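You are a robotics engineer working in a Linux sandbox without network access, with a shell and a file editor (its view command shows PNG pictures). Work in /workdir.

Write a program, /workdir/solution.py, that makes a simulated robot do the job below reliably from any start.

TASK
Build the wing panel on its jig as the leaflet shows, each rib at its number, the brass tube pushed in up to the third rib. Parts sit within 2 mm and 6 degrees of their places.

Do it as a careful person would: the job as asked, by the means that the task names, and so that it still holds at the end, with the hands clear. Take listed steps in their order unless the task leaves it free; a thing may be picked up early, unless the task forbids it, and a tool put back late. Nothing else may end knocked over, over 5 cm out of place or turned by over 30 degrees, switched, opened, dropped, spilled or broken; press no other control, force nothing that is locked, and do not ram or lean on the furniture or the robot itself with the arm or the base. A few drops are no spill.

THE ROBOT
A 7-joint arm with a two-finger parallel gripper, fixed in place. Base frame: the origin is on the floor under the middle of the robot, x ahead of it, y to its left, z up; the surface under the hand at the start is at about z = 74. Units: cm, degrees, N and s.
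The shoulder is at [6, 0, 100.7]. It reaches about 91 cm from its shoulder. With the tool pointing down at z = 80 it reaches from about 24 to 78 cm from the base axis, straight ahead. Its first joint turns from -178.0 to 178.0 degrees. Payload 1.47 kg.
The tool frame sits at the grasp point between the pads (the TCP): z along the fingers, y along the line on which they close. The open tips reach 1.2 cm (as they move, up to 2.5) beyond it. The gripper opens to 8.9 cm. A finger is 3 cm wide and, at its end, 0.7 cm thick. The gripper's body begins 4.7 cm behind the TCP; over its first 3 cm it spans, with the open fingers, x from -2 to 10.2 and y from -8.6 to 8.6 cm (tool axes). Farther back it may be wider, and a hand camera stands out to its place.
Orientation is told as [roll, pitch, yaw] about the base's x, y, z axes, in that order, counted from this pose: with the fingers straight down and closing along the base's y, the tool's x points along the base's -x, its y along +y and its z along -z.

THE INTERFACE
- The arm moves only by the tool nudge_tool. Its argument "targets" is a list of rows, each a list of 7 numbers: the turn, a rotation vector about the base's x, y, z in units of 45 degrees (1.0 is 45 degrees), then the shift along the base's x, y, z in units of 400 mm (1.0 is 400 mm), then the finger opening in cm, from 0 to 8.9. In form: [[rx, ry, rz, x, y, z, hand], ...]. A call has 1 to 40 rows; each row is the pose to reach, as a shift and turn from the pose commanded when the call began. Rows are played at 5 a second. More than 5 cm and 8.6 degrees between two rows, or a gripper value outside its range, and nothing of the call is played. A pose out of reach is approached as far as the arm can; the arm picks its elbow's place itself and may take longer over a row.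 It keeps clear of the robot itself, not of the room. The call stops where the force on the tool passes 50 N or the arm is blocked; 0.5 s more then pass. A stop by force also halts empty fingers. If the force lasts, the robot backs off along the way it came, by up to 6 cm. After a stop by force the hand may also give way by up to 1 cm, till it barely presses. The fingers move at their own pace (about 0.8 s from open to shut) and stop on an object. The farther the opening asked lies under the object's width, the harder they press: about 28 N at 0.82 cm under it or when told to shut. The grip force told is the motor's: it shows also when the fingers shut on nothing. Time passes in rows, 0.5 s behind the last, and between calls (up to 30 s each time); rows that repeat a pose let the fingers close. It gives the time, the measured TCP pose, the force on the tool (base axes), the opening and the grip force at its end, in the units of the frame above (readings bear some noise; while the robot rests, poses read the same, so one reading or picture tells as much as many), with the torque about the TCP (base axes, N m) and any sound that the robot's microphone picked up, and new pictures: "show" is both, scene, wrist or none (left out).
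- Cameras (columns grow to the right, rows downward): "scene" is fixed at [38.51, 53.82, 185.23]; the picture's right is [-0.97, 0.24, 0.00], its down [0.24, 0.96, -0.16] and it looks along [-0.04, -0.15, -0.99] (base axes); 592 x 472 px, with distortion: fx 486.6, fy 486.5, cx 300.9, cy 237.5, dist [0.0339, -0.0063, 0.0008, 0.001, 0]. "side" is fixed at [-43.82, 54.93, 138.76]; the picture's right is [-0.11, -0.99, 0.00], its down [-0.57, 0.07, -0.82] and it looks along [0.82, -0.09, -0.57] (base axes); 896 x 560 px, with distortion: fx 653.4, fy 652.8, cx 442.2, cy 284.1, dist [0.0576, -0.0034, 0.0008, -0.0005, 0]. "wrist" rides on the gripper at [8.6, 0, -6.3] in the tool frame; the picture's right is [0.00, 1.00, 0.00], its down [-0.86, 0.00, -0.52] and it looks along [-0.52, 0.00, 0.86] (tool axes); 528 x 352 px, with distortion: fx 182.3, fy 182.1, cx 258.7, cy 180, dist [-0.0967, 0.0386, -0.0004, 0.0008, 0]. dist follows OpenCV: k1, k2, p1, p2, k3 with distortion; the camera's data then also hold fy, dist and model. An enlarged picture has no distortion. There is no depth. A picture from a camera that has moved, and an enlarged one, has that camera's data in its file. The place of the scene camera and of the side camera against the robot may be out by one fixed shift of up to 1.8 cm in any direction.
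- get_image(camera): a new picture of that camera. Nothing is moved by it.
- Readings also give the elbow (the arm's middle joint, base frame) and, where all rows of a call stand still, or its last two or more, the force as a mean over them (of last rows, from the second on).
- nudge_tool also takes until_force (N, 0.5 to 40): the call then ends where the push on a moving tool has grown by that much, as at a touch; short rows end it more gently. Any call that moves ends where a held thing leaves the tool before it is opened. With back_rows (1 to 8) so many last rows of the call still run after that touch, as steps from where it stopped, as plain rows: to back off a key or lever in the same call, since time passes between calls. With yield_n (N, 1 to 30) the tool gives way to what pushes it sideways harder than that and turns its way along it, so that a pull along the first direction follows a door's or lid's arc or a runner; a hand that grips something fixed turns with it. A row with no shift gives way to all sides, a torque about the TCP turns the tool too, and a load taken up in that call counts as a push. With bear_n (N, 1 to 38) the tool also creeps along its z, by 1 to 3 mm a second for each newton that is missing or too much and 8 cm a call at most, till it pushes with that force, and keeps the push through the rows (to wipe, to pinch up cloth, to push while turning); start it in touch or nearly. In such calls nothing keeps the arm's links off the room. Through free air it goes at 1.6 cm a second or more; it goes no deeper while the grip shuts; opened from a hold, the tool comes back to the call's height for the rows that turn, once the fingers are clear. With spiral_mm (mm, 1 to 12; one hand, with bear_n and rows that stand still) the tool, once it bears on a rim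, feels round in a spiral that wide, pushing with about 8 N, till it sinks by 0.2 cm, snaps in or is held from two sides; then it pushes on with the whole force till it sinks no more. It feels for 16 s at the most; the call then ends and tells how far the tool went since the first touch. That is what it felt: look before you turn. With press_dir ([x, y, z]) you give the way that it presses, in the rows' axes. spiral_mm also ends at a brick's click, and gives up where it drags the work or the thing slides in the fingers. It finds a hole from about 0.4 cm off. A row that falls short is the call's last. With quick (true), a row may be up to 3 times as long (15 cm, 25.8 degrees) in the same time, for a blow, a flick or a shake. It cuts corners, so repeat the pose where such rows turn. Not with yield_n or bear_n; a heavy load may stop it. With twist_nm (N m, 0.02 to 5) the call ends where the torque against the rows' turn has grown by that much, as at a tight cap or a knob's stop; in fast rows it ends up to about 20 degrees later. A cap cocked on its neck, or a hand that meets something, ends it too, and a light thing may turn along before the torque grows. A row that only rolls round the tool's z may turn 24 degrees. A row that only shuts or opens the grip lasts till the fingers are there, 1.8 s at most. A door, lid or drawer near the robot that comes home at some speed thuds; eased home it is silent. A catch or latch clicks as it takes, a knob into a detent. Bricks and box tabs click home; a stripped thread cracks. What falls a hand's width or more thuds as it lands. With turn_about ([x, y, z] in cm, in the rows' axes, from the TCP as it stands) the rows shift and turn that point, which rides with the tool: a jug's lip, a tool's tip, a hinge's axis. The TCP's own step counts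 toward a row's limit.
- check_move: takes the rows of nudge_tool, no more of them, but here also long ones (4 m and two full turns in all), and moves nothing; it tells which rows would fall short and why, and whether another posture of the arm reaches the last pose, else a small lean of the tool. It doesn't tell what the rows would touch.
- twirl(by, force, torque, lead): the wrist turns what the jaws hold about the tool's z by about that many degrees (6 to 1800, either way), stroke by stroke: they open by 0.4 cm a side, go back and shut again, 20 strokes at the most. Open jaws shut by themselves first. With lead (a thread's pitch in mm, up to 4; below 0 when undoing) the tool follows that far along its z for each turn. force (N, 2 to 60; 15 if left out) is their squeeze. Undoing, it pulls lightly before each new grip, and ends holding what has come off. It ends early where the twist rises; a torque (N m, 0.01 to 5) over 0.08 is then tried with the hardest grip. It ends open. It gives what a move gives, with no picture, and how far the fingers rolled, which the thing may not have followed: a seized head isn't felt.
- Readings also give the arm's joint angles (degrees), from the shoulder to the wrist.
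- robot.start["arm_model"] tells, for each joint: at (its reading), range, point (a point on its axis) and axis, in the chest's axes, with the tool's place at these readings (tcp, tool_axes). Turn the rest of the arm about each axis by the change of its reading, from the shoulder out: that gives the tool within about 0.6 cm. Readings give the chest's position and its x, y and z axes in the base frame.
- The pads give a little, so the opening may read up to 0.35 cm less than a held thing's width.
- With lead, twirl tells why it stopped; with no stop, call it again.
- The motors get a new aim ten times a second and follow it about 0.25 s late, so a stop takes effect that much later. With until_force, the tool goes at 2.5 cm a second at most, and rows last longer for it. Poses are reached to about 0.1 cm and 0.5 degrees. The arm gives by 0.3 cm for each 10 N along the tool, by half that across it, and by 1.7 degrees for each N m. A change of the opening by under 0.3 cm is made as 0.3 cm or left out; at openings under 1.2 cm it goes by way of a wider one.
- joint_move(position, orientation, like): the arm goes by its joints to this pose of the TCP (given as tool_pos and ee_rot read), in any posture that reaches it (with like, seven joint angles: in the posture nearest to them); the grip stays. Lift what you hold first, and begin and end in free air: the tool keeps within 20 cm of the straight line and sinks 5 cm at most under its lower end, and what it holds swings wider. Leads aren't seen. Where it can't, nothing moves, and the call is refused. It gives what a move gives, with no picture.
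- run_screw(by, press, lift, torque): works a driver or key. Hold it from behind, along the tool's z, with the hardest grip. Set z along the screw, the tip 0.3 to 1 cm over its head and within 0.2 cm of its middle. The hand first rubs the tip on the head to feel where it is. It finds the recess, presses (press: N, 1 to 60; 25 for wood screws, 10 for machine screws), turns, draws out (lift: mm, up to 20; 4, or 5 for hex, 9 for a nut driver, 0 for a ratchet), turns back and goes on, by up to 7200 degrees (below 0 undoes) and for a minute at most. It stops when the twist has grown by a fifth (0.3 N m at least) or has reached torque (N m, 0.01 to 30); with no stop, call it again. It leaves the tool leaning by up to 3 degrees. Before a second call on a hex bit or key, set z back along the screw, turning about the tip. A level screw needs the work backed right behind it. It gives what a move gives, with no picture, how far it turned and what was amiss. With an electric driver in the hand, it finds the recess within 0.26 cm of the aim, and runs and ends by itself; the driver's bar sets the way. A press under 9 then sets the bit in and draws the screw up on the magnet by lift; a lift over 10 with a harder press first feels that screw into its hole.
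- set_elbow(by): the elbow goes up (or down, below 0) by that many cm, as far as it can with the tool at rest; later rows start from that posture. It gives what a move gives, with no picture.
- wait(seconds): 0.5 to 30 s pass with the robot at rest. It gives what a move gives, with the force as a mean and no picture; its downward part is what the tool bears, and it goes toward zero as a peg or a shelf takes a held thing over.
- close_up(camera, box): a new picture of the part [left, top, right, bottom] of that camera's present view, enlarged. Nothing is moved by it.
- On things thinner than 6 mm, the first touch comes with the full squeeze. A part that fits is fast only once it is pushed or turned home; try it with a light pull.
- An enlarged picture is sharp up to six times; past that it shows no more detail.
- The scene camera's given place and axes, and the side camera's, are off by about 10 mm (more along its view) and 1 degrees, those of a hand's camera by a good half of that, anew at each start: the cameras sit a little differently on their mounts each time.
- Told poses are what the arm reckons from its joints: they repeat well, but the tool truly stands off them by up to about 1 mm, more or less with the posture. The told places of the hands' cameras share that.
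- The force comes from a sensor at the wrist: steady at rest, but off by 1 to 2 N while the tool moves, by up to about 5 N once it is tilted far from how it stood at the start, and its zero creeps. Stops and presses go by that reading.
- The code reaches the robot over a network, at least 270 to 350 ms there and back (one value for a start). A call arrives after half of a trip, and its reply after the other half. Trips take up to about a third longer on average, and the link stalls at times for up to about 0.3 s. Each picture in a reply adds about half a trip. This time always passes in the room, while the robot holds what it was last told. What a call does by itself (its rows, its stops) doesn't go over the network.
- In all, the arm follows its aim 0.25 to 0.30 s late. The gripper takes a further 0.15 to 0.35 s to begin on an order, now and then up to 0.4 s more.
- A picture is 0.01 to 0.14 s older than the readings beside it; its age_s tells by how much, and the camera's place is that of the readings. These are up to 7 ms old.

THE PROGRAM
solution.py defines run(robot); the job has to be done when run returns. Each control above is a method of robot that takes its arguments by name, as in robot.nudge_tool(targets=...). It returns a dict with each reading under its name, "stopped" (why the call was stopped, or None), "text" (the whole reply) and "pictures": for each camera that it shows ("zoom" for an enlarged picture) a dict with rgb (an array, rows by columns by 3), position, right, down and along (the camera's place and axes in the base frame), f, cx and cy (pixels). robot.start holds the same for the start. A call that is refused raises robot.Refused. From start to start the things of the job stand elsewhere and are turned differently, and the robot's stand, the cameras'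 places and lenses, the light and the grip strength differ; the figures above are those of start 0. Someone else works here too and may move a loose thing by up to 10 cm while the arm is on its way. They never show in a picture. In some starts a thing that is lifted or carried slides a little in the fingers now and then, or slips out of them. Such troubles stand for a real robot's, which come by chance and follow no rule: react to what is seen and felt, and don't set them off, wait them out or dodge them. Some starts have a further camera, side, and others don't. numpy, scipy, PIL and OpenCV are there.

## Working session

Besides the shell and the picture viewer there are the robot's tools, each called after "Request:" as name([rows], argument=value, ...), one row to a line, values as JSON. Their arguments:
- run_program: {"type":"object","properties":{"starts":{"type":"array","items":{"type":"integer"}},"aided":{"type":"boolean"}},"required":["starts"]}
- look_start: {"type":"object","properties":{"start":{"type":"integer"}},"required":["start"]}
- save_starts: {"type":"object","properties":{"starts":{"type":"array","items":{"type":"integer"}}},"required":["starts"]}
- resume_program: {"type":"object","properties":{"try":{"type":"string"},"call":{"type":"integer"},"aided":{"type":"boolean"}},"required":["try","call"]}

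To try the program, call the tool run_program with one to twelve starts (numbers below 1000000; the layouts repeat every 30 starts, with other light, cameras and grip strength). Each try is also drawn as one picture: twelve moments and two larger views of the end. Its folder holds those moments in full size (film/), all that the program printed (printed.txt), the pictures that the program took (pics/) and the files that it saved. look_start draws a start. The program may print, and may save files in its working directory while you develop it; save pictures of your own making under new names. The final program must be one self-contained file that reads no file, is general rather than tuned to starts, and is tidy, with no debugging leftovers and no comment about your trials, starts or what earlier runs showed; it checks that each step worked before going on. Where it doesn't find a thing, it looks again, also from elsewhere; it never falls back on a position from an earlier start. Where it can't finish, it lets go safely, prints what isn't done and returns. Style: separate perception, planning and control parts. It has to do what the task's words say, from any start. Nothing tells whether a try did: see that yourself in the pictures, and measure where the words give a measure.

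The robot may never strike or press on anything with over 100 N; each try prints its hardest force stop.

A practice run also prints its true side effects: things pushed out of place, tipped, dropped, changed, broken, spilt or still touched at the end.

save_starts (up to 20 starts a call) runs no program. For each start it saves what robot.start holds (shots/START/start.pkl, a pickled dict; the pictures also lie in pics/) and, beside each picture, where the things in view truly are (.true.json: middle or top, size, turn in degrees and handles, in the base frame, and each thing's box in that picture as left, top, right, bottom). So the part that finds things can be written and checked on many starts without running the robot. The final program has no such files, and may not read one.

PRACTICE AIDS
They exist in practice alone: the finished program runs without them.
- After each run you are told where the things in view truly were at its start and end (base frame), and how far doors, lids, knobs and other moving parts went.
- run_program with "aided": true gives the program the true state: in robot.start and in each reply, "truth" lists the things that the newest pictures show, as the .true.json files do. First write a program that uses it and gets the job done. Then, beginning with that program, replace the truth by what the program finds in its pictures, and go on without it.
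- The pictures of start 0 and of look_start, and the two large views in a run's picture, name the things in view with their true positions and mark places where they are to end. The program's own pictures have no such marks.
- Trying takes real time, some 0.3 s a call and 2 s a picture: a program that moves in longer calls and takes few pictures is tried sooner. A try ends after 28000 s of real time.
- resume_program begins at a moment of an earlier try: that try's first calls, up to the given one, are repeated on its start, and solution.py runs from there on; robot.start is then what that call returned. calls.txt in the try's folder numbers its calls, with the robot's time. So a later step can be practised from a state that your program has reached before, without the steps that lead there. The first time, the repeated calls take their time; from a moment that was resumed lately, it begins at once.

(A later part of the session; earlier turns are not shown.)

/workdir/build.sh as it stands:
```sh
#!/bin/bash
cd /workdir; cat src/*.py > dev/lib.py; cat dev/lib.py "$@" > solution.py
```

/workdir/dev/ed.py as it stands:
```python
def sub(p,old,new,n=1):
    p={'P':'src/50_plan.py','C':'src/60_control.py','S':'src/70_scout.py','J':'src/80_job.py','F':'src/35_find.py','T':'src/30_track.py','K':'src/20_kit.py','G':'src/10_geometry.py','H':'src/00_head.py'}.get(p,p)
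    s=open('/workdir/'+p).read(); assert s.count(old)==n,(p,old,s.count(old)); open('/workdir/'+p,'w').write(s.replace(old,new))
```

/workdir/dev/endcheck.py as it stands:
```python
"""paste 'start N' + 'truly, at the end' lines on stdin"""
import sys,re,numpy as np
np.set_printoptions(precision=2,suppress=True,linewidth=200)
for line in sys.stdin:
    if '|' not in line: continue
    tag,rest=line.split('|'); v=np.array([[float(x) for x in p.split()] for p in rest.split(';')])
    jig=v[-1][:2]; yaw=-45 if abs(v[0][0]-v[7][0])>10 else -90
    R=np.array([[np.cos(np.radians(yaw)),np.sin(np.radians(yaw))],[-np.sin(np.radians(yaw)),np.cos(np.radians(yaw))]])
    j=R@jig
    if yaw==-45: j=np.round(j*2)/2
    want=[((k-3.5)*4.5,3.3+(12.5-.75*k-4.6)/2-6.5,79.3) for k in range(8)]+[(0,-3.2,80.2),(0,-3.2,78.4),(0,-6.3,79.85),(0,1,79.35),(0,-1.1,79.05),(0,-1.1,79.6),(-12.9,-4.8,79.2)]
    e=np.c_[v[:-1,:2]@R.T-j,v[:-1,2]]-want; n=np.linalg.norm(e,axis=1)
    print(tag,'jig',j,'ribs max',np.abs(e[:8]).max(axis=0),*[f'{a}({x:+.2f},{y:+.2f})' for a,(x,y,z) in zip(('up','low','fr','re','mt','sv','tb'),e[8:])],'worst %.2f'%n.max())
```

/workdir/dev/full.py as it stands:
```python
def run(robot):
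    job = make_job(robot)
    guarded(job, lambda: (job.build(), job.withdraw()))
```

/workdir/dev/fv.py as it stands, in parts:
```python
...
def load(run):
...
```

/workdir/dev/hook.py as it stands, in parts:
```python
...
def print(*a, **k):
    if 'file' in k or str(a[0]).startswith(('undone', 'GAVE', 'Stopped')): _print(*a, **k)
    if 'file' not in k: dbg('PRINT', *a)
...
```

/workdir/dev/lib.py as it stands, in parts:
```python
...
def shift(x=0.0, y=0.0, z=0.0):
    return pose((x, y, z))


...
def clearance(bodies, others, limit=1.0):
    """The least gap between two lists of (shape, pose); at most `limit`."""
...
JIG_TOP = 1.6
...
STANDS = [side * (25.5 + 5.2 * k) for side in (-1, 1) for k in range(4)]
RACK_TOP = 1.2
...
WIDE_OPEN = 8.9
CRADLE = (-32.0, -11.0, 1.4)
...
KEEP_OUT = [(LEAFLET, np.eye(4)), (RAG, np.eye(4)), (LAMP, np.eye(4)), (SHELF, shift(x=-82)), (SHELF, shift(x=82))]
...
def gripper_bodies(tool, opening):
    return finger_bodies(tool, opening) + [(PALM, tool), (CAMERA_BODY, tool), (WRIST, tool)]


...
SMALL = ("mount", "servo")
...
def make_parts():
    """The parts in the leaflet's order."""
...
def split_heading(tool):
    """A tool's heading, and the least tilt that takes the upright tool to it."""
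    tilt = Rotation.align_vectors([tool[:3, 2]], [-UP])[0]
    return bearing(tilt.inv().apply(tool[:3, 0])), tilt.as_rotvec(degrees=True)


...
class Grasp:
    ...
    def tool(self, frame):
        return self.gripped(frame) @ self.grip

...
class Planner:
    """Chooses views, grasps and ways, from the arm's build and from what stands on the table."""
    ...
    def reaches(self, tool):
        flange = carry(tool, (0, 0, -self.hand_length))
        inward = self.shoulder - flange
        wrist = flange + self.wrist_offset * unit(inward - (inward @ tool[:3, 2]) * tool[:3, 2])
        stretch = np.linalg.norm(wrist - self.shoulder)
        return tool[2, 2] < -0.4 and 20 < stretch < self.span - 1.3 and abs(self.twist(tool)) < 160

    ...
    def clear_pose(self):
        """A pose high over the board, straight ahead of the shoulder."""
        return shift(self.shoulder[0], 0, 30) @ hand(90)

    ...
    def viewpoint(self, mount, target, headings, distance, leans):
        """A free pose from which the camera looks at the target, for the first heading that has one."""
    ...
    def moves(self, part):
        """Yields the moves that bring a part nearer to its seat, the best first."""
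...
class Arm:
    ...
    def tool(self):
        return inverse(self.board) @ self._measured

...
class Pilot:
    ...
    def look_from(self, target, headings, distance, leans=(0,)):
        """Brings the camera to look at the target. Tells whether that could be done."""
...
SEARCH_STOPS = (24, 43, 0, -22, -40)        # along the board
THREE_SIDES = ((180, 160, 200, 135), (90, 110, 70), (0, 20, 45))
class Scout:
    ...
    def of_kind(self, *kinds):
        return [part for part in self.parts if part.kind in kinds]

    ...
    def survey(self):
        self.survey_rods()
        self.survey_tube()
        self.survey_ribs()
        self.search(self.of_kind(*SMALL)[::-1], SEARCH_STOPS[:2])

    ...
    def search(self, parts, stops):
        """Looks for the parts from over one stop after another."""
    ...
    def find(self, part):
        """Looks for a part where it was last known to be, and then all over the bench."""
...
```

View /workdir/v/m.png

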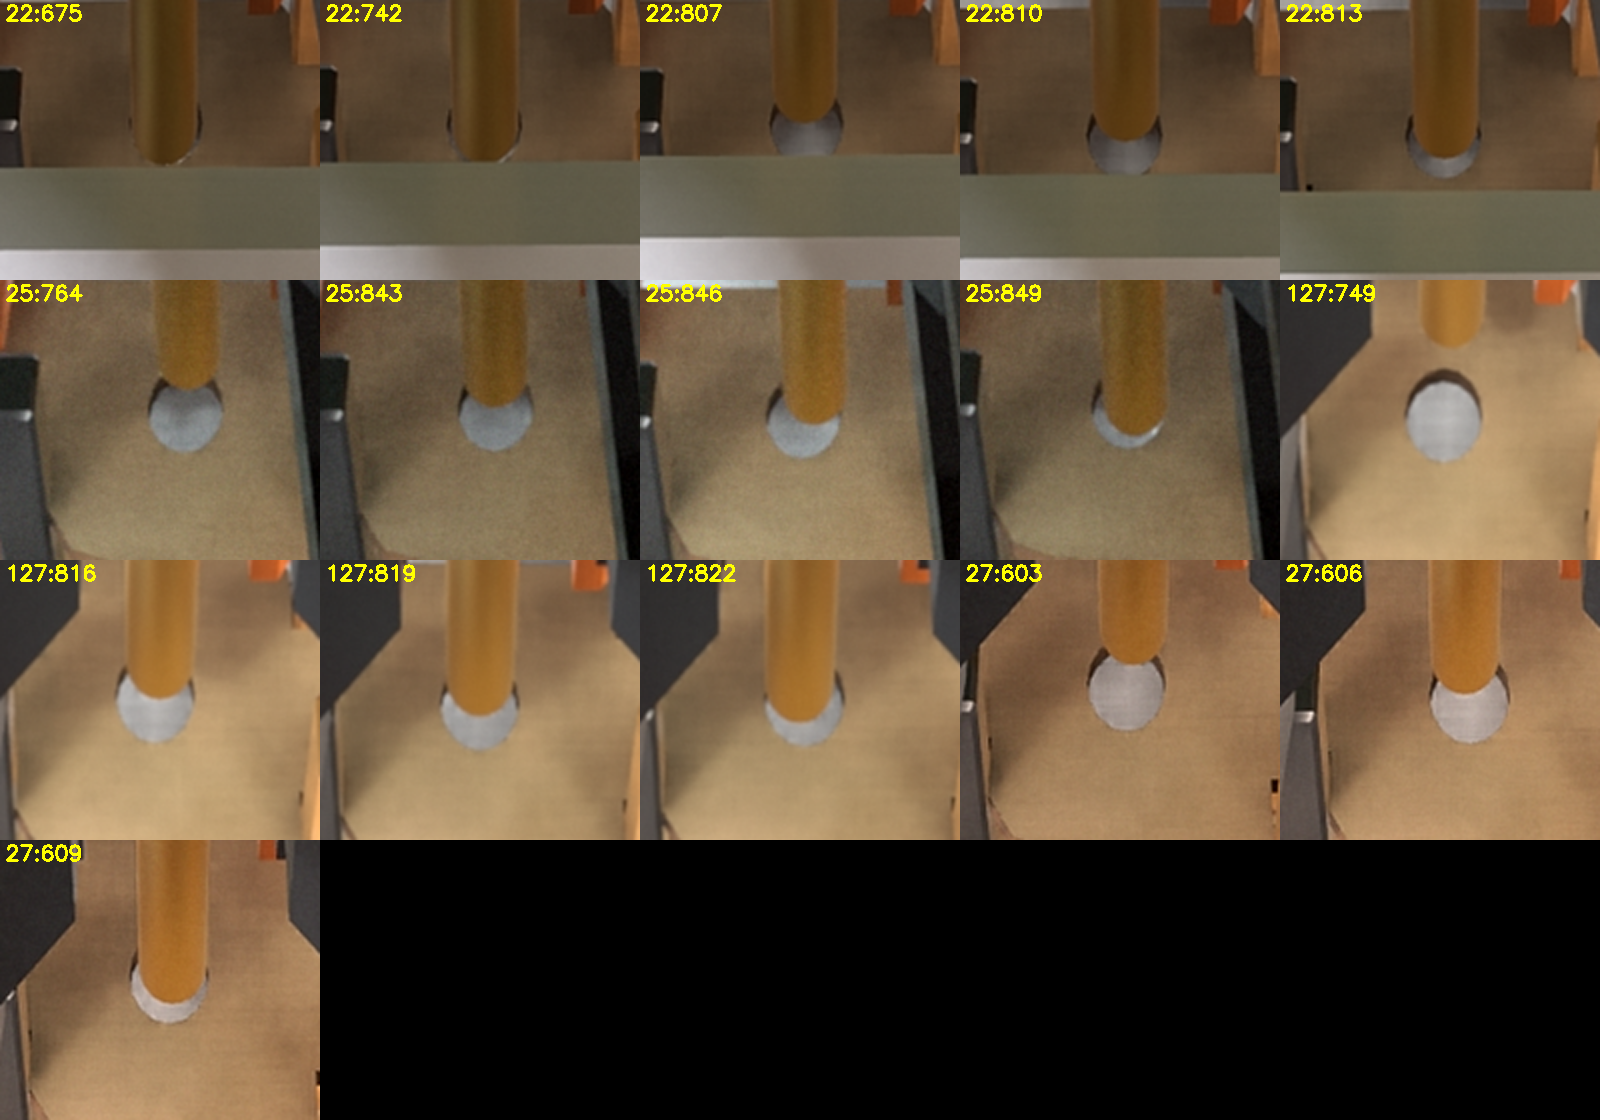

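```bash
cd /workdir/dev; cat > /tmp/fix.py <<'E'
import sys; sys.path.insert(0,'/workdir/dev')
from ed import sub
sub('P','''    def reaches(self, tool):
''','''    def reaches(self, tool, fold=TIGHTEST_FOLD):
''')
sub('P','''and 20 < stretch < self.span''','''and fold < stretch < self.span''')
sub('P','''SAG = 0.06 ''','''TIGHTEST_FOLD = 13.5    # how near the wrist can come to the shoulder
EASY_FOLD = 20.0        # and how near it comes for a mere look
SAG = 0.06 ''')
sub('P','''(*leans, 15, 30, 42), (0, 4)):''','''(*leans, 15, 30, 42, 0, -15), (0, 4)):''')
sub('P','''            if self.reaches(tool) and clearance(gripper_bodies(tool, WIDE_OPEN), KEEP_OUT) > 0.5:''','''            if self.reaches(tool, EASY_FOLD) and clearance(gripper_bodies(tool, WIDE_OPEN), KEEP_OUT) > 0.5:''')
sub('S','''        self.pilot.look_from((0, -11, RACK_TOP), (90,), 21, (20,))
''','''        if not self.pilot.look_from((0, -11, RACK_TOP), (90,), 21, (20, 15, 10, 5)):
            return
''')
sub('S','''        self.pilot.look_from(CRADLE, (90, 45), 17)
''','''        if not self.pilot.look_from(CRADLE, (90, 45), 17):
            return
''')
sub('S','''    def survey(self):
''','''    def survey(self):
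        """Finds all parts before any is moved, so that none is in the way unawares."""
''')
sub('S','''        self.search(self.of_kind(*SMALL)[::-1], SEARCH_STOPS[:2])
''','''        self.search(self.of_kind(*SMALL)[::-1], SEARCH_STOPS[:2])
        for part in self.parts:
            if part.pose is None:
                with contextlib.suppress(Trouble):
                    self.find(part)
''')
sub('J','''self.regrips < 2:''','''self.regrips < MOST_REGRIPS:''')
sub('J','''MOST_PROBES = 18
''','''MOST_PROBES = 18
MOST_REGRIPS = 3
''')
E
python3 /tmp/fix.py; cd ..; ./build.sh; cp dev/solution_028.py solution.py; cat > dev/x4.py <<'E'
import sys; sys.path.insert(0,'/workdir/dev')
from lib import *
import pickle,time
from multiprocessing import Pool
np.set_printoptions(precision=1,suppress=True)
d=pickle.load(open('/workdir/runs/025_start11/cp_cal.pkl','rb'))
V={'jig30':((0,4,JIG_TOP),(90,),30,(0,))}
for k,(x,h,l) in enumerate(((0, 180, 0), (6, 135, 0), (0, 90, 15), (-6, 45, 0), (0, 0, 0), (0, 90, 0))): V[f'cal{k}']=((x,6.5,JIG_TOP),(h,),21,(l,))
V['rack']=((0,-11,RACK_TOP),(90,),21,(20,15,10,5)); V['tube']=(CRADLE,(90,45),17,(0,))
for s in np.reshape(STANDS,(-1,2)): V[f'st{s.mean():.0f}']=((s.mean(),6,1.8),(180,160),19,(-10,0))
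for x in (-13.5,0,13.5,-15.75,15.75,-12.9):
    for h,l in ((45,-15),(135,-15),(90,-15),(210,0)): V[f'in{x}/{h}']=((x,5,3.8),(h,90),19,(l,0))
for x in SEARCH_STOPS:
    for h in THREE_SIDES: V[f'se{x}/{h[0]}']=((x,0,0),h,28,(0,))
for p in ((0,-15.3),(0,-9),(20,-13),(33,-15),(50,12),(-32,-11)):
    for h in THREE_SIDES: V[f'ex{p}/{h[0]}']=((*p,0),h,21.6 if p[0]==0 else 17,(0,))
def one(sh):
    parts=make_parts(); pl=Planner(d['start']['arm_model'],parts); pl.shoulder=np.r_[sh,25.25]; out=[]; t=time.time()
    for p,x in zip(parts[1:9],(30.7,-30.7,-41.1,41.1,-25.5,35.9,-35.9,25.5)): p.pose=shift(x,2,.6)
    for k,y,z in ((0,-12.2,1.5),(13,-15.3,1.5),(11,-5.9,1.45),(12,-9.1,1.45)): parts[k].pose=shift(0,y,z)
    parts[14].pose=shift(*CRADLE); parts[9].pose=shift(22,-12,.55); parts[10].pose=shift(50,3,-.1)
    vs={k:pl.viewpoint(d['mount'],np.array(t_,float),h,r,l) for k,(t_,h,r,l) in V.items()}
    for p in parts:
        m=next(pl.moves(p),None)
        out.append('NONE' if m is None else f"{m.action[0]}{np.linalg.norm(split_heading(m.grasp.tool(m.part.pose))[1]):.0f}")
        p.pose=p.seat; p.done=True
    cp=pl.reaches(pl.clear_pose())
    return f"{sh} {' '.join(out)} rack {None if vs['rack'] is None else round(np.linalg.norm(split_heading(vs['rack'])[1]))} {cp} missing {[k for k,v in vs.items() if v is None]}"
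if __name__=='__main__':
    shs=[(x,y) for y in (-35,-37,-42) for x in (1,6,11,16,21,26)]+[(x,y) for y in (-43.7,-48.7,-53.7,-58.8) for x in (5.2,10.2,15.2,20.2)]
    with Pool(4) as P:
        for l in P.map(one,shs): print(l)
E
nproc; timeout 550 python3 dev/x4.py
```

```text
2
(1, -35) s0 s0 s0 s0 s0 s0 s0 s0 s0 s0 s0 s0 s0 l20 t0 rack 5 True missing []
(6, -35) s0 s0 s0 s0 s0 s0 s0 s0 s0 s0 s0 s0 s0 s0 t0 rack 10 True missing []
(11, -35) s0 s0 s0 s0 s0 s0 s0 s0 s0 s0 s0 s0 s0 s0 t0 rack 10 True missing []
(16, -35) s0 s0 s0 s0 s0 s0 s0 s0 s0 s0 s0 s0 s0 s0 t0 rack 15 True missing []
(21, -35) s0 s0 s0 s15 s0 s0 s0 s0 s0 s0 s0 s0 s0 s0 t0 rack 20 True missing []
(26, -35) s0 s0 s0 s40 s0 s0 s0 s15 s0 s0 s0 s0 s0 s0 t0 rack 20 True missing []
(1, -37) s0 s0 s0 s0 s0 s0 s0 s0 s0 s0 s0 s0 s0 s0 t0 rack 10 True missing []
(6, -37) s0 s0 s0 s0 s0 s0 s0 s0 s0 s0 s0 s0 s0 s0 t0 rack 10 True missing []
(11, -37) s0 s0 s0 s0 s0 s0 s0 s0 s0 s0 s0 s0 s0 s0 t0 rack 15 True missing []
(16, -37) s0 s0 s0 s0 s0 s0 s0 s0 s0 s0 s0 s0 s0 s0 t0 rack 20 True missing []
(21, -37) s0 s0 s0 s20 s0 s0 s0 s0 s0 s0 s0 s0 s0 s0 t0 rack 20 True missing []
(26, -37) s0 s0 s0 s40 s0 s0 s0 s15 s0 s0 s0 s0 s0 s0 t0 rack 20 True missing []
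(1, -42) s0 s0 s0 s0 s0 s0 s0 s0 s0 s0 s0 s0 s0 s0 t0 rack 15 True missing []
(6, -42) s0 s0 s0 s0 s0 s0 s0 s0 s0 s0 s0 s0 s0 s0 t0 rack 15 True missing []
(11, -42) s0 s0 s0 s0 s0 s0 s0 s0 s0 s0 s0 s0 s0 s0 t0 rack 20 True missing []
(16, -42) s0 s0 s0 s10 s0 s0 s0 s0 s0 s0 s0 s0 s0 s0 t0 rack 20 True missing []
(21, -42) s0 s0 s0 s30 s0 s0 s0 s10 s0 s0 s0 s0 s0 s0 t0 rack 20 True missing []
(26, -42) s0 s0 s10 NONE s0 s0 s0 s30 s0 s0 s0 s0 s0 s0 l0 rack 20 True missing []
(5.2, -43.7) s0 s0 s0 s0 s0 s0 s0 s0 s0 s0 s0 s0 s0 s0 t0 rack 20 True missing []
(10.2, -43.7) s0 s0 s0 s0 s0 s0 s0 s0 s0 s0 s0 s0 s0 s0 t0 rack 20 True missing []
(15.2, -43.7) s0 s0 s0 s15 s0 s0 s0 s0 s0 s0 s0 s0 s0 s0 t0 rack 20 True missing []
(20.2, -43.7) s0 s0 s0 s30 s0 s0 s0 s15 s0 s0 s0 s0 s0 s0 t0 rack 20 True missing []
(5.2, -48.7) s0 s0 s0 s0 s0 s0 s0 s0 s0 s0 s0 s0 s0 s0 t0 rack 20 True missing []
(10.2, -48.7) s0 s0 s0 s10 s0 s0 s0 s0 s0 s0 s0 s0 s0 s0 t0 rack 20 True missing []
(15.2, -48.7) s0 s0 s0 s25 s0 s0 s0 s10 s0 s0 s0 s0 s0 s0 t0 rack 20 True missing []
(20.2, -48.7) s0 s0 s10 s40 s0 s0 s0 s25 s0 s0 s0 s0 s0 s0 t0 rack 20 True missing []
(5.2, -53.7) s0 s0 s0 s10 s0 s0 s0 s5 s0 s0 l25 s0 s0 s0 t0 rack 20 True missing ['ex(50, 12)/180']
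(10.2, -53.7) s0 s0 s5 s20 s0 s0 s0 s10 s0 s0 s0 s0 s0 s0 t0 rack 20 True missing []
(15.2, -53.7) s0 s0 s10 s35 s0 s5 s0 s20 s0 s0 s0 s0 s0 s0 t0 rack 20 True missing []
(20.2, -53.7) s0 s0 s20 NONE s0 s10 s0 s35 s0 s0 s0 s0 s0 s0 l0 rack 20 True missing []
(5.2, -58.8) s0 s0 s5 s25 s5 s0 s0 s15 s0 s0 l25 s0 s0 s0 t0 rack 20 True missing ['ex(50, 12)/180']
(10.2, -58.8) s0 s0 s15 s35 s0 s5 s0 s25 s0 s0 l25 s0 s0 s0 t0 rack 20 True missing ['ex(50, 12)/180']
(15.2, -58.8) s0 s5 s20 NONE s0 s15 s0 s35 s0 s0 l0 s0 s0 s0 l0 rack 20 True missing ['se-40/0', 'ex(50, 12)/180']
(20.2, -58.8) s0 s10 s35 NONE s0 s20 s0 NONE s0 s0 s0 s0 s0 s0 l0 rack 20 True missing ['se-40/0']
```

```bash
cd /workdir; ls shots; python3 - <<'E'
import json,glob,numpy as np
for s in range(10):
    T={}
    for f in glob.glob(f'/workdir/shots/{s}/**/*.true.json',recursive=True):
        j=json.load(open(f)); j=j if isinstance(j,list) else j.get('things',j)
        for t in j: T.setdefault(t['name'],t)
    if not T: continue
    t=T['joiner tube']; c=np.array(t.get('centre',t.get('middle'))[:2]); yaw=t.get('turn',t.get('yaw'))
    R=np.array([[np.cos(np.radians(yaw)),np.sin(np.radians(yaw))],[-np.sin(np.radians(yaw)),np.cos(np.radians(yaw))]])
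    o=R@c-(-32,-11)
    f=lambda n:(R@np.array(T[n]['centre'][:2])-o).round(0).tolist()+[T[n].get('tilt')] if n in T else None
    print(s,yaw,'shoulder',(R@(6,0)-o).round(1),'mount',f('servo mount'),'servo',f('aileron servo'))
E
```

```text
0
1
2
3
4
5
6
7
8
9
0 -45.0 shoulder [ 10.2 -53.8] mount [17.0, -12.0, 0] servo [49.0, -3.0, 90]
1 -45.0 shoulder [  5.3 -53.8] mount [16.0, -7.0, 0] servo [47.0, -4.0, 0]
2 -45.0 shoulder [  5.3 -53.8] mount [48.0, 11.0, 0] servo [47.0, -3.0, 90]
3 -45.0 shoulder [ 10.3 -48.8] mount [33.0, 14.0, 0] servo [40.0, -10.0, 0]
4 -45.0 shoulder [ 20.3 -43.7] mount [43.0, -5.0, 0] servo [32.0, -10.0, 0]
5 -45.0 shoulder [ 20.3 -43.7] mount [35.0, -7.0, 0] servo [45.0, -4.0, 0]
6 -45.0 shoulder [ 10.3 -48.8] mount [23.0, -11.0, 0] servo [23.0, 15.0, 0]
7 -45.0 shoulder [ 10.3 -48.8] mount [24.0, -9.0, 0] servo [22.0, 8.0, 0]
8 -45.0 shoulder [ 10.2 -43.7] mount [33.0, -11.0, 0] servo [46.0, -11.0, 0]
9 -90.0 shoulder [ 21. -42.] mount [46.0, 1.0, 32] servo [44.0, -9.0, 0]
```

```bash
cd /workdir; ./build.sh dev/hook.py dev/full.py
```

```text
(no output)
```

Request:
run_program(starts=[53,83,120,121,122,123,124,126,128,129])

```text
start 53: the program ran to its end; ended at 1471 s after 765 calls; force stops 0; side effects: none; picture: runs/030_start53/film.png
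truly, at the start (base frame, cm): panel rib middle [49.0, -24.7, 77.3], turned -90.0 degrees; panel rib middle [48.6, 36.7, 77.3], turned -90.0 degrees; panel rib middle [48.2, 47.1, 77.3], turned -90.0 degrees; panel rib middle [47.8, -35.1, 77.3], turned -90.0 degrees; panel rib middle [47.4, 31.5, 77.3], turned -90.0 degrees; panel rib middle [47.1, -29.9, 77.3], turned -90.0 degrees; panel rib middle [46.7, 41.9, 77.3], turned -90.0 degrees; panel rib middle [46.3, -19.5, 77.3], turned -90.0 degrees; spruce spar middle [27.8, 6.0, 77.0], turned -90.0 degrees; spruce spar middle [30.9, 6.0, 77.0], turned -90.0 degrees; carbon stringer middle [34.0, 6.0, 76.9], turned -90.0 degrees; carbon stringer middle [37.1, 6.0, 76.9], turned -90.0 degrees; servo mount middle [36.6, -40.3, 74.5], turned 2.0 degrees; aileron servo middle [47.9, -42.0, 74.6], turned -13.0 degrees; joiner tube middle [32.0, 38.0, 76.9], turned -90.0 degrees; wing jig middle [49.5, 6.0, 77.1], turned -90.0 degrees
truly, at the end (base frame, cm): panel rib middle [50.2, 21.7, 79.3], turned -90.0 degrees; panel rib middle [49.8, 17.2, 79.3], turned -90.0 degrees; panel rib middle [49.5, 12.7, 79.3], turned -90.0 degrees; panel rib middle [49.2, 8.2, 79.3], turned -90.0 degrees; panel rib middle [48.8, 3.7, 79.3], turned -90.0 degrees; panel rib middle [48.4, -0.8, 79.3], turned -90.0 degrees; panel rib middle [48.0, -5.3, 79.3], turned -90.0 degrees; panel rib middle [47.7, -9.8, 79.3], turned -90.0 degrees; spruce spar middle [46.3, 5.9, 80.2], turned -90.0 degrees; spruce spar middle [46.3, 6.1, 78.4], turned -90.0 degrees; carbon stringer middle [43.2, 6.0, 79.9], turned -90.0 degrees; carbon stringer middle [50.5, 6.0, 79.4], turned -90.0 degrees; servo mount middle [48.4, 6.0, 79.0], turned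 90.0 degrees; aileron servo middle [48.4, 6.0, 79.6], turned -90.0 degrees; joiner tube middle [44.7, 18.9, 79.1], turned -90.0 degrees; wing jig middle [49.5, 6.0, 77.1], turned -90.0 degrees
undone: []

start 83: the program ran to its end; ended at 1836 s after 940 calls; force stops 0; side effects: none; picture: runs/030_start83/film.png
truly, at the start (base frame, cm): panel rib middle [48.9, -24.7, 77.3], turned -90.0 degrees; panel rib middle [48.6, 36.7, 77.3], turned -90.0 degrees; panel rib middle [48.2, 47.1, 77.3], turned -90.0 degrees; panel rib middle [47.8, -35.1, 77.3], turned -90.0 degrees; panel rib middle [47.5, 31.5, 77.3], turned -90.0 degrees; panel rib middle [47.1, -29.9, 77.3], turned -90.0 degrees; panel rib middle [46.7, 41.9, 77.3], turned -90.0 degrees; panel rib middle [46.3, -19.5, 77.3], turned -90.0 degrees; spruce spar middle [27.8, 6.0, 77.0], turned -90.0 degrees; spruce spar middle [30.9, 6.0, 77.0], turned -90.0 degrees; carbon stringer middle [34.0, 6.0, 76.9], turned -90.0 degrees; carbon stringer middle [37.1, 6.0, 76.9], turned -90.0 degrees; servo mount middle [36.5, -40.3, 74.5], turned 2.0 degrees; aileron servo middle [47.9, -42.0, 74.6], turned -13.0 degrees; joiner tube middle [32.0, 38.0, 76.9], turned -90.0 degrees; parts box middle [48.5, -73.1, 105.0], turned -178.0 degrees
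truly, at the end (base frame, cm): panel rib middle [50.3, 21.7, 79.3], turned -90.0 degrees; panel rib middle [49.9, 17.2, 79.3], turned -90.0 degrees; panel rib middle [49.6, 12.7, 79.3], turned -90.0 degrees; panel rib middle [49.2, 8.3, 79.3], turned -90.0 degrees; panel rib middle [48.8, 3.7, 79.3], turned -90.0 degrees; panel rib middle [48.4, -0.8, 79.3], turned -90.0 degrees; panel rib middle [48.1, -5.3, 79.3], turned -90.0 degrees; panel rib middle [47.7, -9.8, 79.3], turned -90.0 degrees; spruce spar middle [46.4, 5.9, 80.2], turned -90.0 degrees; spruce spar middle [46.3, 6.0, 78.4], turned -90.0 degrees; carbon stringer middle [43.3, 6.0, 79.8], turned -90.0 degrees; carbon stringer middle [50.6, 6.0, 79.3], turned -90.0 degrees; servo mount middle [48.4, 6.0, 79.0], turned 90.0 degrees; aileron servo middle [48.5, 6.0, 79.6], turned -90.0 degrees; joiner tube middle [44.8, 18.9, 79.1], turned -90.0 degrees; wing jig middle [49.5, 6.0, 77.1], turned -90.0 degrees
undone: []

start 120: the program ran to its end; ended at 1753 s after 894 calls; force stops 0; side effects: none; picture: runs/030_start120/film.png
truly, at the start (base frame, cm): panel rib middle [62.7, 27.8, 77.3], turned -45.0 degrees; panel rib middle [19.0, 70.9, 77.3], turned -45.0 degrees; panel rib middle [11.4, 78.0, 77.3], turned -45.0 degrees; panel rib middle [69.2, 19.6, 77.3], turned -45.0 degrees; panel rib middle [21.9, 66.4, 77.3], turned -45.0 degrees; panel rib middle [65.0, 22.8, 77.3], turned -45.0 degrees; panel rib middle [14.0, 73.3, 77.3], turned -45.0 degrees; panel rib middle [57.1, 29.6, 77.3], turned -45.0 degrees; spruce spar middle [26.0, 34.5, 77.0], turned -45.0 degrees; spruce spar middle [28.2, 36.7, 77.0], turned -45.0 degrees; carbon stringer middle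 [30.4, 38.9, 76.9], turned -45.0 degrees; carbon stringer middle [32.6, 41.1, 76.9], turned -45.0 degrees; servo mount middle [40.7, 24.8, 76.0], turned 153.0 degrees; aileron servo middle [69.7, 8.3, 74.6], turned -123.0 degrees; joiner tube middle [6.4, 60.1, 76.9], turned -45.0 degrees; wing board middle [36.8, 45.3, 75.5], turned -45.0 degrees
truly, at the end (base frame, cm): panel rib middle [30.7, 61.5, 79.3], turned -45.0 degrees; panel rib middle [33.6, 58.0, 79.3], turned -45.0 degrees; panel rib middle [36.5, 54.6, 79.3], turned -45.0 degrees; panel rib middle [39.5, 51.2, 79.3], turned -45.0 degrees; panel rib middle [42.4, 47.7, 79.3], turned -45.0 degrees; panel rib middle [45.3, 44.3, 79.3], turned -45.0 degrees; panel rib middle [48.2, 40.9, 79.3], turned -45.0 degrees; panel rib middle [51.1, 37.4, 79.3], turned -45.0 degrees; spruce spar middle [39.1, 47.5, 80.2], turned -45.0 degrees; spruce spar middle [39.0, 47.6, 78.4], turned -45.0 degrees; carbon stringer middle [36.9, 45.4, 79.9], turned -45.0 degrees; carbon stringer middle [42.0, 50.6, 79.4], turned -45.0 degrees; servo mount middle [40.5, 49.1, 79.0], turned 135.0 degrees; aileron servo middle [40.5, 49.1, 79.6], turned -45.0 degrees; joiner tube middle [28.8, 55.6, 79.1], turned -45.0 degrees; wing jig middle [41.4, 49.9, 77.1], turned -45.0 degrees
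undone: []

start 121: the program ran to its end; ended at 1524 s after 818 calls; force stops 0; side effects: none; picture: runs/030_start121/film.png
truly, at the start (base frame, cm): panel rib middle [66.2, 24.2, 77.3], turned -45.0 degrees; panel rib middle [22.5, 67.4, 77.3], turned -45.0 degrees; panel rib middle [14.9, 74.5, 77.3], turned -45.0 degrees; panel rib middle [72.8, 16.1, 77.3], turned -45.0 degrees; panel rib middle [25.4, 62.9, 77.3], turned -45.0 degrees; panel rib middle [68.6, 19.2, 77.3], turned -45.0 degrees; panel rib middle [17.5, 69.7, 77.3], turned -45.0 degrees; panel rib middle [60.7, 26.1, 77.3], turned -45.0 degrees; spruce spar middle [29.6, 31.0, 77.0], turned -45.0 degrees; spruce spar middle [31.7, 33.2, 77.0], turned -45.0 degrees; carbon stringer middle [33.9, 35.4, 76.9], turned -45.0 degrees; carbon stringer middle [36.1, 37.6, 76.9], turned -45.0 degrees; servo mount middle [46.8, 25.3, 76.0], turned -45.0 degrees; aileron servo middle [71.1, 5.6, 75.4], turned -140.0 degrees; joiner tube middle [9.9, 56.6, 76.9], turned -45.0 degrees; wing board middle [40.3, 41.7, 75.5], turned -45.0 degrees
truly, at the end (base frame, cm): panel rib middle [34.4, 58.0, 79.3], turned -45.0 degrees; panel rib middle [37.2, 54.6, 79.3], turned -45.0 degrees; panel rib middle [40.2, 51.2, 79.3], turned -45.0 degrees; panel rib middle [43.1, 47.7, 79.3], turned -45.0 degrees; panel rib middle [46.0, 44.3, 79.3], turned -45.0 degrees; panel rib middle [48.9, 40.8, 79.3], turned -45.0 degrees; panel rib middle [51.8, 37.4, 79.3], turned -45.0 degrees; panel rib middle [54.8, 33.9, 79.3], turned -45.0 degrees; spruce spar middle [42.7, 44.1, 80.2], turned -45.0 degrees; spruce spar middle [42.6, 44.1, 78.4], turned -45.0 degrees; carbon stringer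 middle [40.5, 42.0, 79.8], turned -45.0 degrees; carbon stringer middle [45.6, 47.1, 79.3], turned -45.0 degrees; servo mount middle [44.2, 45.6, 79.0], turned -45.0 degrees; aileron servo middle [44.2, 45.6, 79.6], turned -45.0 degrees; joiner tube middle [32.3, 52.1, 79.1], turned -45.0 degrees; wing jig middle [44.9, 46.3, 77.1], turned -45.0 degrees
undone: []

start 122: the program ran to its end; ended at 1655 s after 872 calls; force stops 0; side effects: none; picture: runs/030_start122/film.png
truly, at the start (base frame, cm): panel rib middle [66.2, 24.2, 77.3], turned -45.0 degrees; panel rib middle [22.5, 67.4, 77.3], turned -45.0 degrees; panel rib middle [14.9, 74.5, 77.3], turned -45.0 degrees; panel rib middle [72.8, 16.1, 77.3], turned -45.0 degrees; panel rib middle [25.4, 62.9, 77.3], turned -45.0 degrees; panel rib middle [68.6, 19.2, 77.3], turned -45.0 degrees; panel rib middle [17.5, 69.7, 77.3], turned -45.0 degrees; panel rib middle [60.7, 26.1, 77.3], turned -45.0 degrees; spruce spar middle [29.6, 31.0, 77.0], turned -45.0 degrees; spruce spar middle [31.7, 33.2, 77.0], turned -45.0 degrees; carbon stringer middle [33.9, 35.4, 76.9], turned -45.0 degrees; carbon stringer middle [36.1, 37.6, 76.9], turned -45.0 degrees; servo mount middle [82.0, 15.0, 74.5], turned -172.0 degrees; aileron servo middle [71.5, 6.9, 74.6], turned 28.0 degrees; joiner tube middle [9.9, 56.6, 76.9], turned -45.0 degrees
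truly, at the end (base frame, cm): panel rib middle [34.3, 58.0, 79.3], turned -45.0 degrees; panel rib middle [37.2, 54.6, 79.3], turned -45.0 degrees; panel rib middle [40.1, 51.2, 79.3], turned -45.0 degrees; panel rib middle [43.1, 47.7, 79.3], turned -45.0 degrees; panel rib middle [46.0, 44.3, 79.3], turned -45.0 degrees; panel rib middle [48.9, 40.8, 79.3], turned -45.0 degrees; panel rib middle [51.8, 37.4, 79.3], turned -45.0 degrees; panel rib middle [54.8, 33.9, 79.3], turned -45.0 degrees; spruce spar middle [42.7, 44.1, 80.2], turned -45.0 degrees; spruce spar middle [42.6, 44.1, 78.4], turned -45.0 degrees; carbon stringer middle [40.4, 42.0, 79.8], turned -45.0 degrees; carbon stringer middle [45.6, 47.1, 79.3], turned -45.0 degrees; servo mount middle [44.1, 45.6, 79.0], turned 135.0 degrees; aileron servo middle [44.1, 45.7, 79.6], turned -45.0 degrees; joiner tube middle [32.4, 52.1, 79.1], turned -45.0 degrees; wing jig middle [44.9, 46.3, 77.1], turned -45.0 degrees
undone: []

start 123: the program ran to its end; ended at 1308 s after 675 calls; force stops 0; side effects: none; picture: runs/030_start123/film.png
truly, at the start (base frame, cm): panel rib middle [59.1, 24.2, 77.3], turned -45.0 degrees; panel rib middle [15.5, 67.4, 77.3], turned -45.0 degrees; panel rib middle [7.8, 74.5, 77.3], turned -45.0 degrees; panel rib middle [65.7, 16.1, 77.3], turned -45.0 degrees; panel rib middle [18.3, 62.9, 77.3], turned -45.0 degrees; panel rib middle [61.5, 19.2, 77.3], turned -45.0 degrees; panel rib middle [10.5, 69.7, 77.3], turned -45.0 degrees; panel rib middle [53.6, 26.0, 77.3], turned -45.0 degrees; spruce spar middle [22.5, 31.0, 77.0], turned -45.0 degrees; spruce spar middle [24.7, 33.2, 77.0], turned -45.0 degrees; carbon stringer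 middle [26.9, 35.4, 76.9], turned -45.0 degrees; carbon stringer middle [29.1, 37.6, 76.9], turned -45.0 degrees; servo mount middle [66.4, 27.9, 76.0], turned 46.0 degrees; aileron servo middle [54.2, 6.2, 76.9], turned -70.0 degrees; joiner tube middle [2.8, 56.6, 76.9], turned -45.0 degrees; wing board middle [33.2, 41.7, 75.5], turned -45.0 degrees
truly, at the end (base frame, cm): panel rib middle [27.2, 58.0, 79.3], turned -45.0 degrees; panel rib middle [30.1, 54.5, 79.3], turned -45.0 degrees; panel rib middle [33.1, 51.1, 79.3], turned -45.0 degrees; panel rib middle [36.0, 47.7, 79.3], turned -45.0 degrees; panel rib middle [38.9, 44.2, 79.3], turned -45.0 degrees; panel rib middle [41.9, 40.8, 79.3], turned -45.0 degrees; panel rib middle [44.8, 37.4, 79.3], turned -45.0 degrees; panel rib middle [47.7, 33.9, 79.3], turned -45.0 degrees; spruce spar middle [35.6, 44.1, 80.2], turned -45.0 degrees; spruce spar middle [35.6, 44.1, 78.4], turned -45.0 degrees; carbon stringer middle [33.4, 41.9, 79.9], turned -45.0 degrees; carbon stringer middle [38.5, 47.1, 79.4], turned -45.0 degrees; servo mount middle [37.1, 45.6, 79.0], turned 135.0 degrees; aileron servo middle [37.2, 45.6, 79.6], turned -45.0 degrees; joiner tube middle [25.3, 52.0, 79.1], turned -45.0 degrees; wing jig middle [37.8, 46.3, 77.1], turned -45.0 degrees
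undone: []

start 124: the program ran to its end; ended at 1833 s after 833 calls; force stops 0; side effects: none; picture: runs/030_start124/film.png
truly, at the start (base frame, cm): panel rib middle [48.5, 27.8, 77.3], turned -45.0 degrees; panel rib middle [4.8, 70.9, 77.3], turned -45.0 degrees; panel rib middle [-2.8, 78.0, 77.3], turned -45.0 degrees; panel rib middle [55.1, 19.6, 77.3], turned -45.0 degrees; panel rib middle [7.7, 66.4, 77.3], turned -45.0 degrees; panel rib middle [50.9, 22.8, 77.3], turned -45.0 degrees; panel rib middle [-0.2, 73.3, 77.3], turned -45.0 degrees; panel rib middle [43.0, 29.6, 77.3], turned -45.0 degrees; spruce spar middle [11.9, 34.5, 77.0], turned -45.0 degrees; spruce spar middle [14.1, 36.7, 77.0], turned -45.0 degrees; carbon stringer middle [16.3, 38.9, 76.9], turned -45.0 degrees; carbon stringer middle [18.4, 41.1, 76.9], turned -45.0 degrees; servo mount middle [49.4, 11.2, 76.0], turned 131.0 degrees; aileron servo middle [38.3, 16.0, 76.9], turned 150.0 degrees; joiner tube middle [-7.8, 60.1, 76.9], turned -45.0 degrees; wing board middle [22.6, 45.3, 75.5], turned -45.0 degrees
truly, at the end (base frame, cm): panel rib middle [16.6, 61.5, 79.3], turned -45.0 degrees; panel rib middle [19.5, 58.1, 79.3], turned -45.0 degrees; panel rib middle [22.5, 54.7, 79.3], turned -45.0 degrees; panel rib middle [25.4, 51.2, 79.3], turned -45.0 degrees; panel rib middle [28.3, 47.7, 79.3], turned -45.0 degrees; panel rib middle [31.2, 44.3, 79.3], turned -45.0 degrees; panel rib middle [34.1, 40.8, 79.3], turned -45.0 degrees; panel rib middle [37.1, 37.4, 79.3], turned -45.0 degrees; spruce spar middle [25.0, 47.6, 80.2], turned -45.0 degrees; spruce spar middle [24.9, 47.6, 78.4], turned -45.0 degrees; carbon stringer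 middle [22.8, 45.4, 79.8], turned -45.0 degrees; carbon stringer middle [27.9, 50.6, 79.3], turned -45.0 degrees; servo mount middle [26.5, 49.1, 79.0], turned 135.0 degrees; aileron servo middle [26.6, 49.1, 79.6], turned -45.0 degrees; joiner tube middle [14.7, 55.6, 79.1], turned -45.0 degrees; wing jig middle [27.2, 49.9, 77.1], turned -45.0 degrees
undone: []

start 126: the program ran to its end; ended at 1358 s after 713 calls; force stops 0; side effects: none; picture: runs/030_start126/film.png
truly, at the start (base frame, cm): panel rib middle [59.1, 24.2, 77.3], turned -45.0 degrees; panel rib middle [15.5, 67.4, 77.3], turned -45.0 degrees; panel rib middle [7.8, 74.5, 77.3], turned -45.0 degrees; panel rib middle [65.7, 16.1, 77.3], turned -45.0 degrees; panel rib middle [18.3, 62.9, 77.3], turned -45.0 degrees; panel rib middle [61.5, 19.2, 77.3], turned -45.0 degrees; panel rib middle [10.5, 69.7, 77.3], turned -45.0 degrees; panel rib middle [53.6, 26.0, 77.3], turned -45.0 degrees; spruce spar middle [22.5, 31.0, 77.0], turned -45.0 degrees; spruce spar middle [24.7, 33.2, 77.0], turned -45.0 degrees; carbon stringer middle [26.9, 35.4, 76.9], turned -45.0 degrees; carbon stringer middle [29.1, 37.6, 76.9], turned -45.0 degrees; servo mount middle [41.4, 17.5, 76.0], turned 75.0 degrees; aileron servo middle [60.0, 35.8, 76.9], turned -16.0 degrees; joiner tube middle [2.8, 56.6, 76.9], turned -45.0 degrees; wing board middle [33.2, 41.7, 75.5], turned -45.0 degrees
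truly, at the end (base frame, cm): panel rib middle [27.3, 58.0, 79.3], turned -45.0 degrees; panel rib middle [30.2, 54.6, 79.3], turned -45.0 degrees; panel rib middle [33.1, 51.1, 79.3], turned -45.0 degrees; panel rib middle [36.0, 47.7, 79.3], turned -45.0 degrees; panel rib middle [38.9, 44.3, 79.3], turned -45.0 degrees; panel rib middle [41.9, 40.8, 79.3], turned -45.0 degrees; panel rib middle [44.7, 37.3, 79.3], turned -45.0 degrees; panel rib middle [47.7, 33.9, 79.3], turned -45.0 degrees; spruce spar middle [35.6, 44.1, 80.2], turned -45.0 degrees; spruce spar middle [35.6, 44.1, 78.4], turned -45.0 degrees; carbon stringer middle [33.4, 41.9, 79.8], turned -45.0 degrees; carbon stringer middle [38.6, 47.1, 79.3], turned -45.0 degrees; servo mount middle [37.1, 45.6, 79.0], turned 135.0 degrees; aileron servo middle [37.2, 45.6, 79.6], turned -45.0 degrees; joiner tube middle [25.4, 52.1, 79.1], turned -45.0 degrees; wing jig middle [37.8, 46.3, 77.1], turned -45.0 degrees
undone: []

start 128: the program ran to its end; ended at 1511 s after 757 calls; force stops 0; side effects: none; picture: runs/030_start128/film.png
truly, at the start (base frame, cm): panel rib middle [55.6, 20.7, 77.3], turned -45.0 degrees; panel rib middle [11.9, 63.8, 77.3], turned -45.0 degrees; panel rib middle [4.3, 70.9, 77.3], turned -45.0 degrees; panel rib middle [62.2, 12.5, 77.3], turned -45.0 degrees; panel rib middle [14.8, 59.4, 77.3], turned -45.0 degrees; panel rib middle [58.0, 15.7, 77.3], turned -45.0 degrees; panel rib middle [6.9, 66.2, 77.3], turned -45.0 degrees; panel rib middle [50.1, 22.5, 77.3], turned -45.0 degrees; spruce spar middle [18.9, 27.4, 77.0], turned -45.0 degrees; spruce spar middle [21.1, 29.6, 77.0], turned -45.0 degrees; carbon stringer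 middle [23.3, 31.8, 76.9], turned -45.0 degrees; carbon stringer middle [25.5, 34.0, 76.9], turned -45.0 degrees; servo mount middle [44.8, 7.2, 76.0], turned -62.0 degrees; aileron servo middle [54.4, -2.5, 75.4], turned -113.0 degrees; joiner tube middle [-0.7, 53.0, 76.9], turned -45.0 degrees; parts box middle [73.4, -29.4, 97.2], turned -132.0 degrees
truly, at the end (base frame, cm): panel rib middle [23.7, 54.4, 79.3], turned -45.0 degrees; panel rib middle [26.6, 51.0, 79.3], turned -45.0 degrees; panel rib middle [29.5, 47.6, 79.3], turned -45.0 degrees; panel rib middle [32.4, 44.1, 79.3], turned -45.0 degrees; panel rib middle [35.3, 40.6, 79.3], turned -45.0 degrees; panel rib middle [38.3, 37.2, 79.3], turned -45.0 degrees; panel rib middle [41.2, 33.7, 79.3], turned -45.0 degrees; panel rib middle [44.1, 30.3, 79.3], turned -45.0 degrees; spruce spar middle [32.0, 40.5, 80.2], turned -45.0 degrees; spruce spar middle [32.0, 40.5, 78.4], turned -45.0 degrees; carbon stringer middle [29.9, 38.3, 79.8], turned -45.0 degrees; carbon stringer middle [35.0, 43.4, 79.3], turned -45.0 degrees; servo mount middle [33.5, 42.1, 79.0], turned -45.0 degrees; aileron servo middle [33.5, 42.1, 79.6], turned -45.0 degrees; joiner tube middle [21.7, 48.6, 79.1], turned -45.0 degrees; wing jig middle [34.3, 42.8, 77.1], turned -45.0 degrees
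undone: []

start 129: the program ran to its end; ended at 1584 s after 815 calls; force stops 0; side effects: none; picture: runs/030_start129/film.png
truly, at the start (base frame, cm): panel rib middle [53.9, -9.7, 77.3], turned -90.0 degrees; panel rib middle [53.6, 51.7, 77.3], turned -90.0 degrees; panel rib middle [53.2, 62.1, 77.3], turned -90.0 degrees; panel rib middle [52.8, -20.1, 77.3], turned -90.0 degrees; panel rib middle [52.5, 46.5, 77.3], turned -90.0 degrees; panel rib middle [52.1, -14.9, 77.3], turned -90.0 degrees; panel rib middle [51.7, 56.9, 77.3], turned -90.0 degrees; panel rib middle [51.3, -4.5, 77.3], turned -90.0 degrees; spruce spar middle [32.8, 21.0, 77.0], turned -90.0 degrees; spruce spar middle [35.9, 21.0, 77.0], turned -90.0 degrees; carbon stringer middle [39.0, 21.0, 76.9], turned -90.0 degrees; carbon stringer middle [42.1, 21.0, 76.9], turned -90.0 degrees; servo mount middle [49.3, -24.9, 75.6], turned 82.0 degrees; aileron servo middle [39.1, -23.0, 76.9], turned 33.0 degrees; joiner tube middle [37.0, 53.0, 76.9], turned -90.0 degrees; parts box middle [53.9, -57.8, 100.2], turned -179.0 degrees
truly, at the end (base frame, cm): panel rib middle [55.3, 36.7, 79.3], turned -90.0 degrees; panel rib middle [55.0, 32.2, 79.3], turned -90.0 degrees; panel rib middle [54.6, 27.8, 79.3], turned -90.0 degrees; panel rib middle [54.2, 23.3, 79.3], turned -90.0 degrees; panel rib middle [53.8, 18.7, 79.3], turned -90.0 degrees; panel rib middle [53.4, 14.3, 79.3], turned -90.0 degrees; panel rib middle [53.0, 9.7, 79.3], turned -90.0 degrees; panel rib middle [52.6, 5.2, 79.3], turned -90.0 degrees; spruce spar middle [51.4, 21.1, 80.2], turned -90.0 degrees; spruce spar middle [51.3, 21.0, 78.4], turned -90.0 degrees; carbon stringer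 middle [48.3, 21.0, 79.8], turned -90.0 degrees; carbon stringer middle [55.6, 21.0, 79.3], turned -90.0 degrees; servo mount middle [53.4, 21.0, 79.0], turned 90.0 degrees; aileron servo middle [53.4, 21.1, 79.6], turned -90.0 degrees; joiner tube middle [49.8, 34.0, 79.1], turned -90.0 degrees; wing jig middle [54.5, 21.0, 77.1], turned -90.0 degrees
undone: []
```

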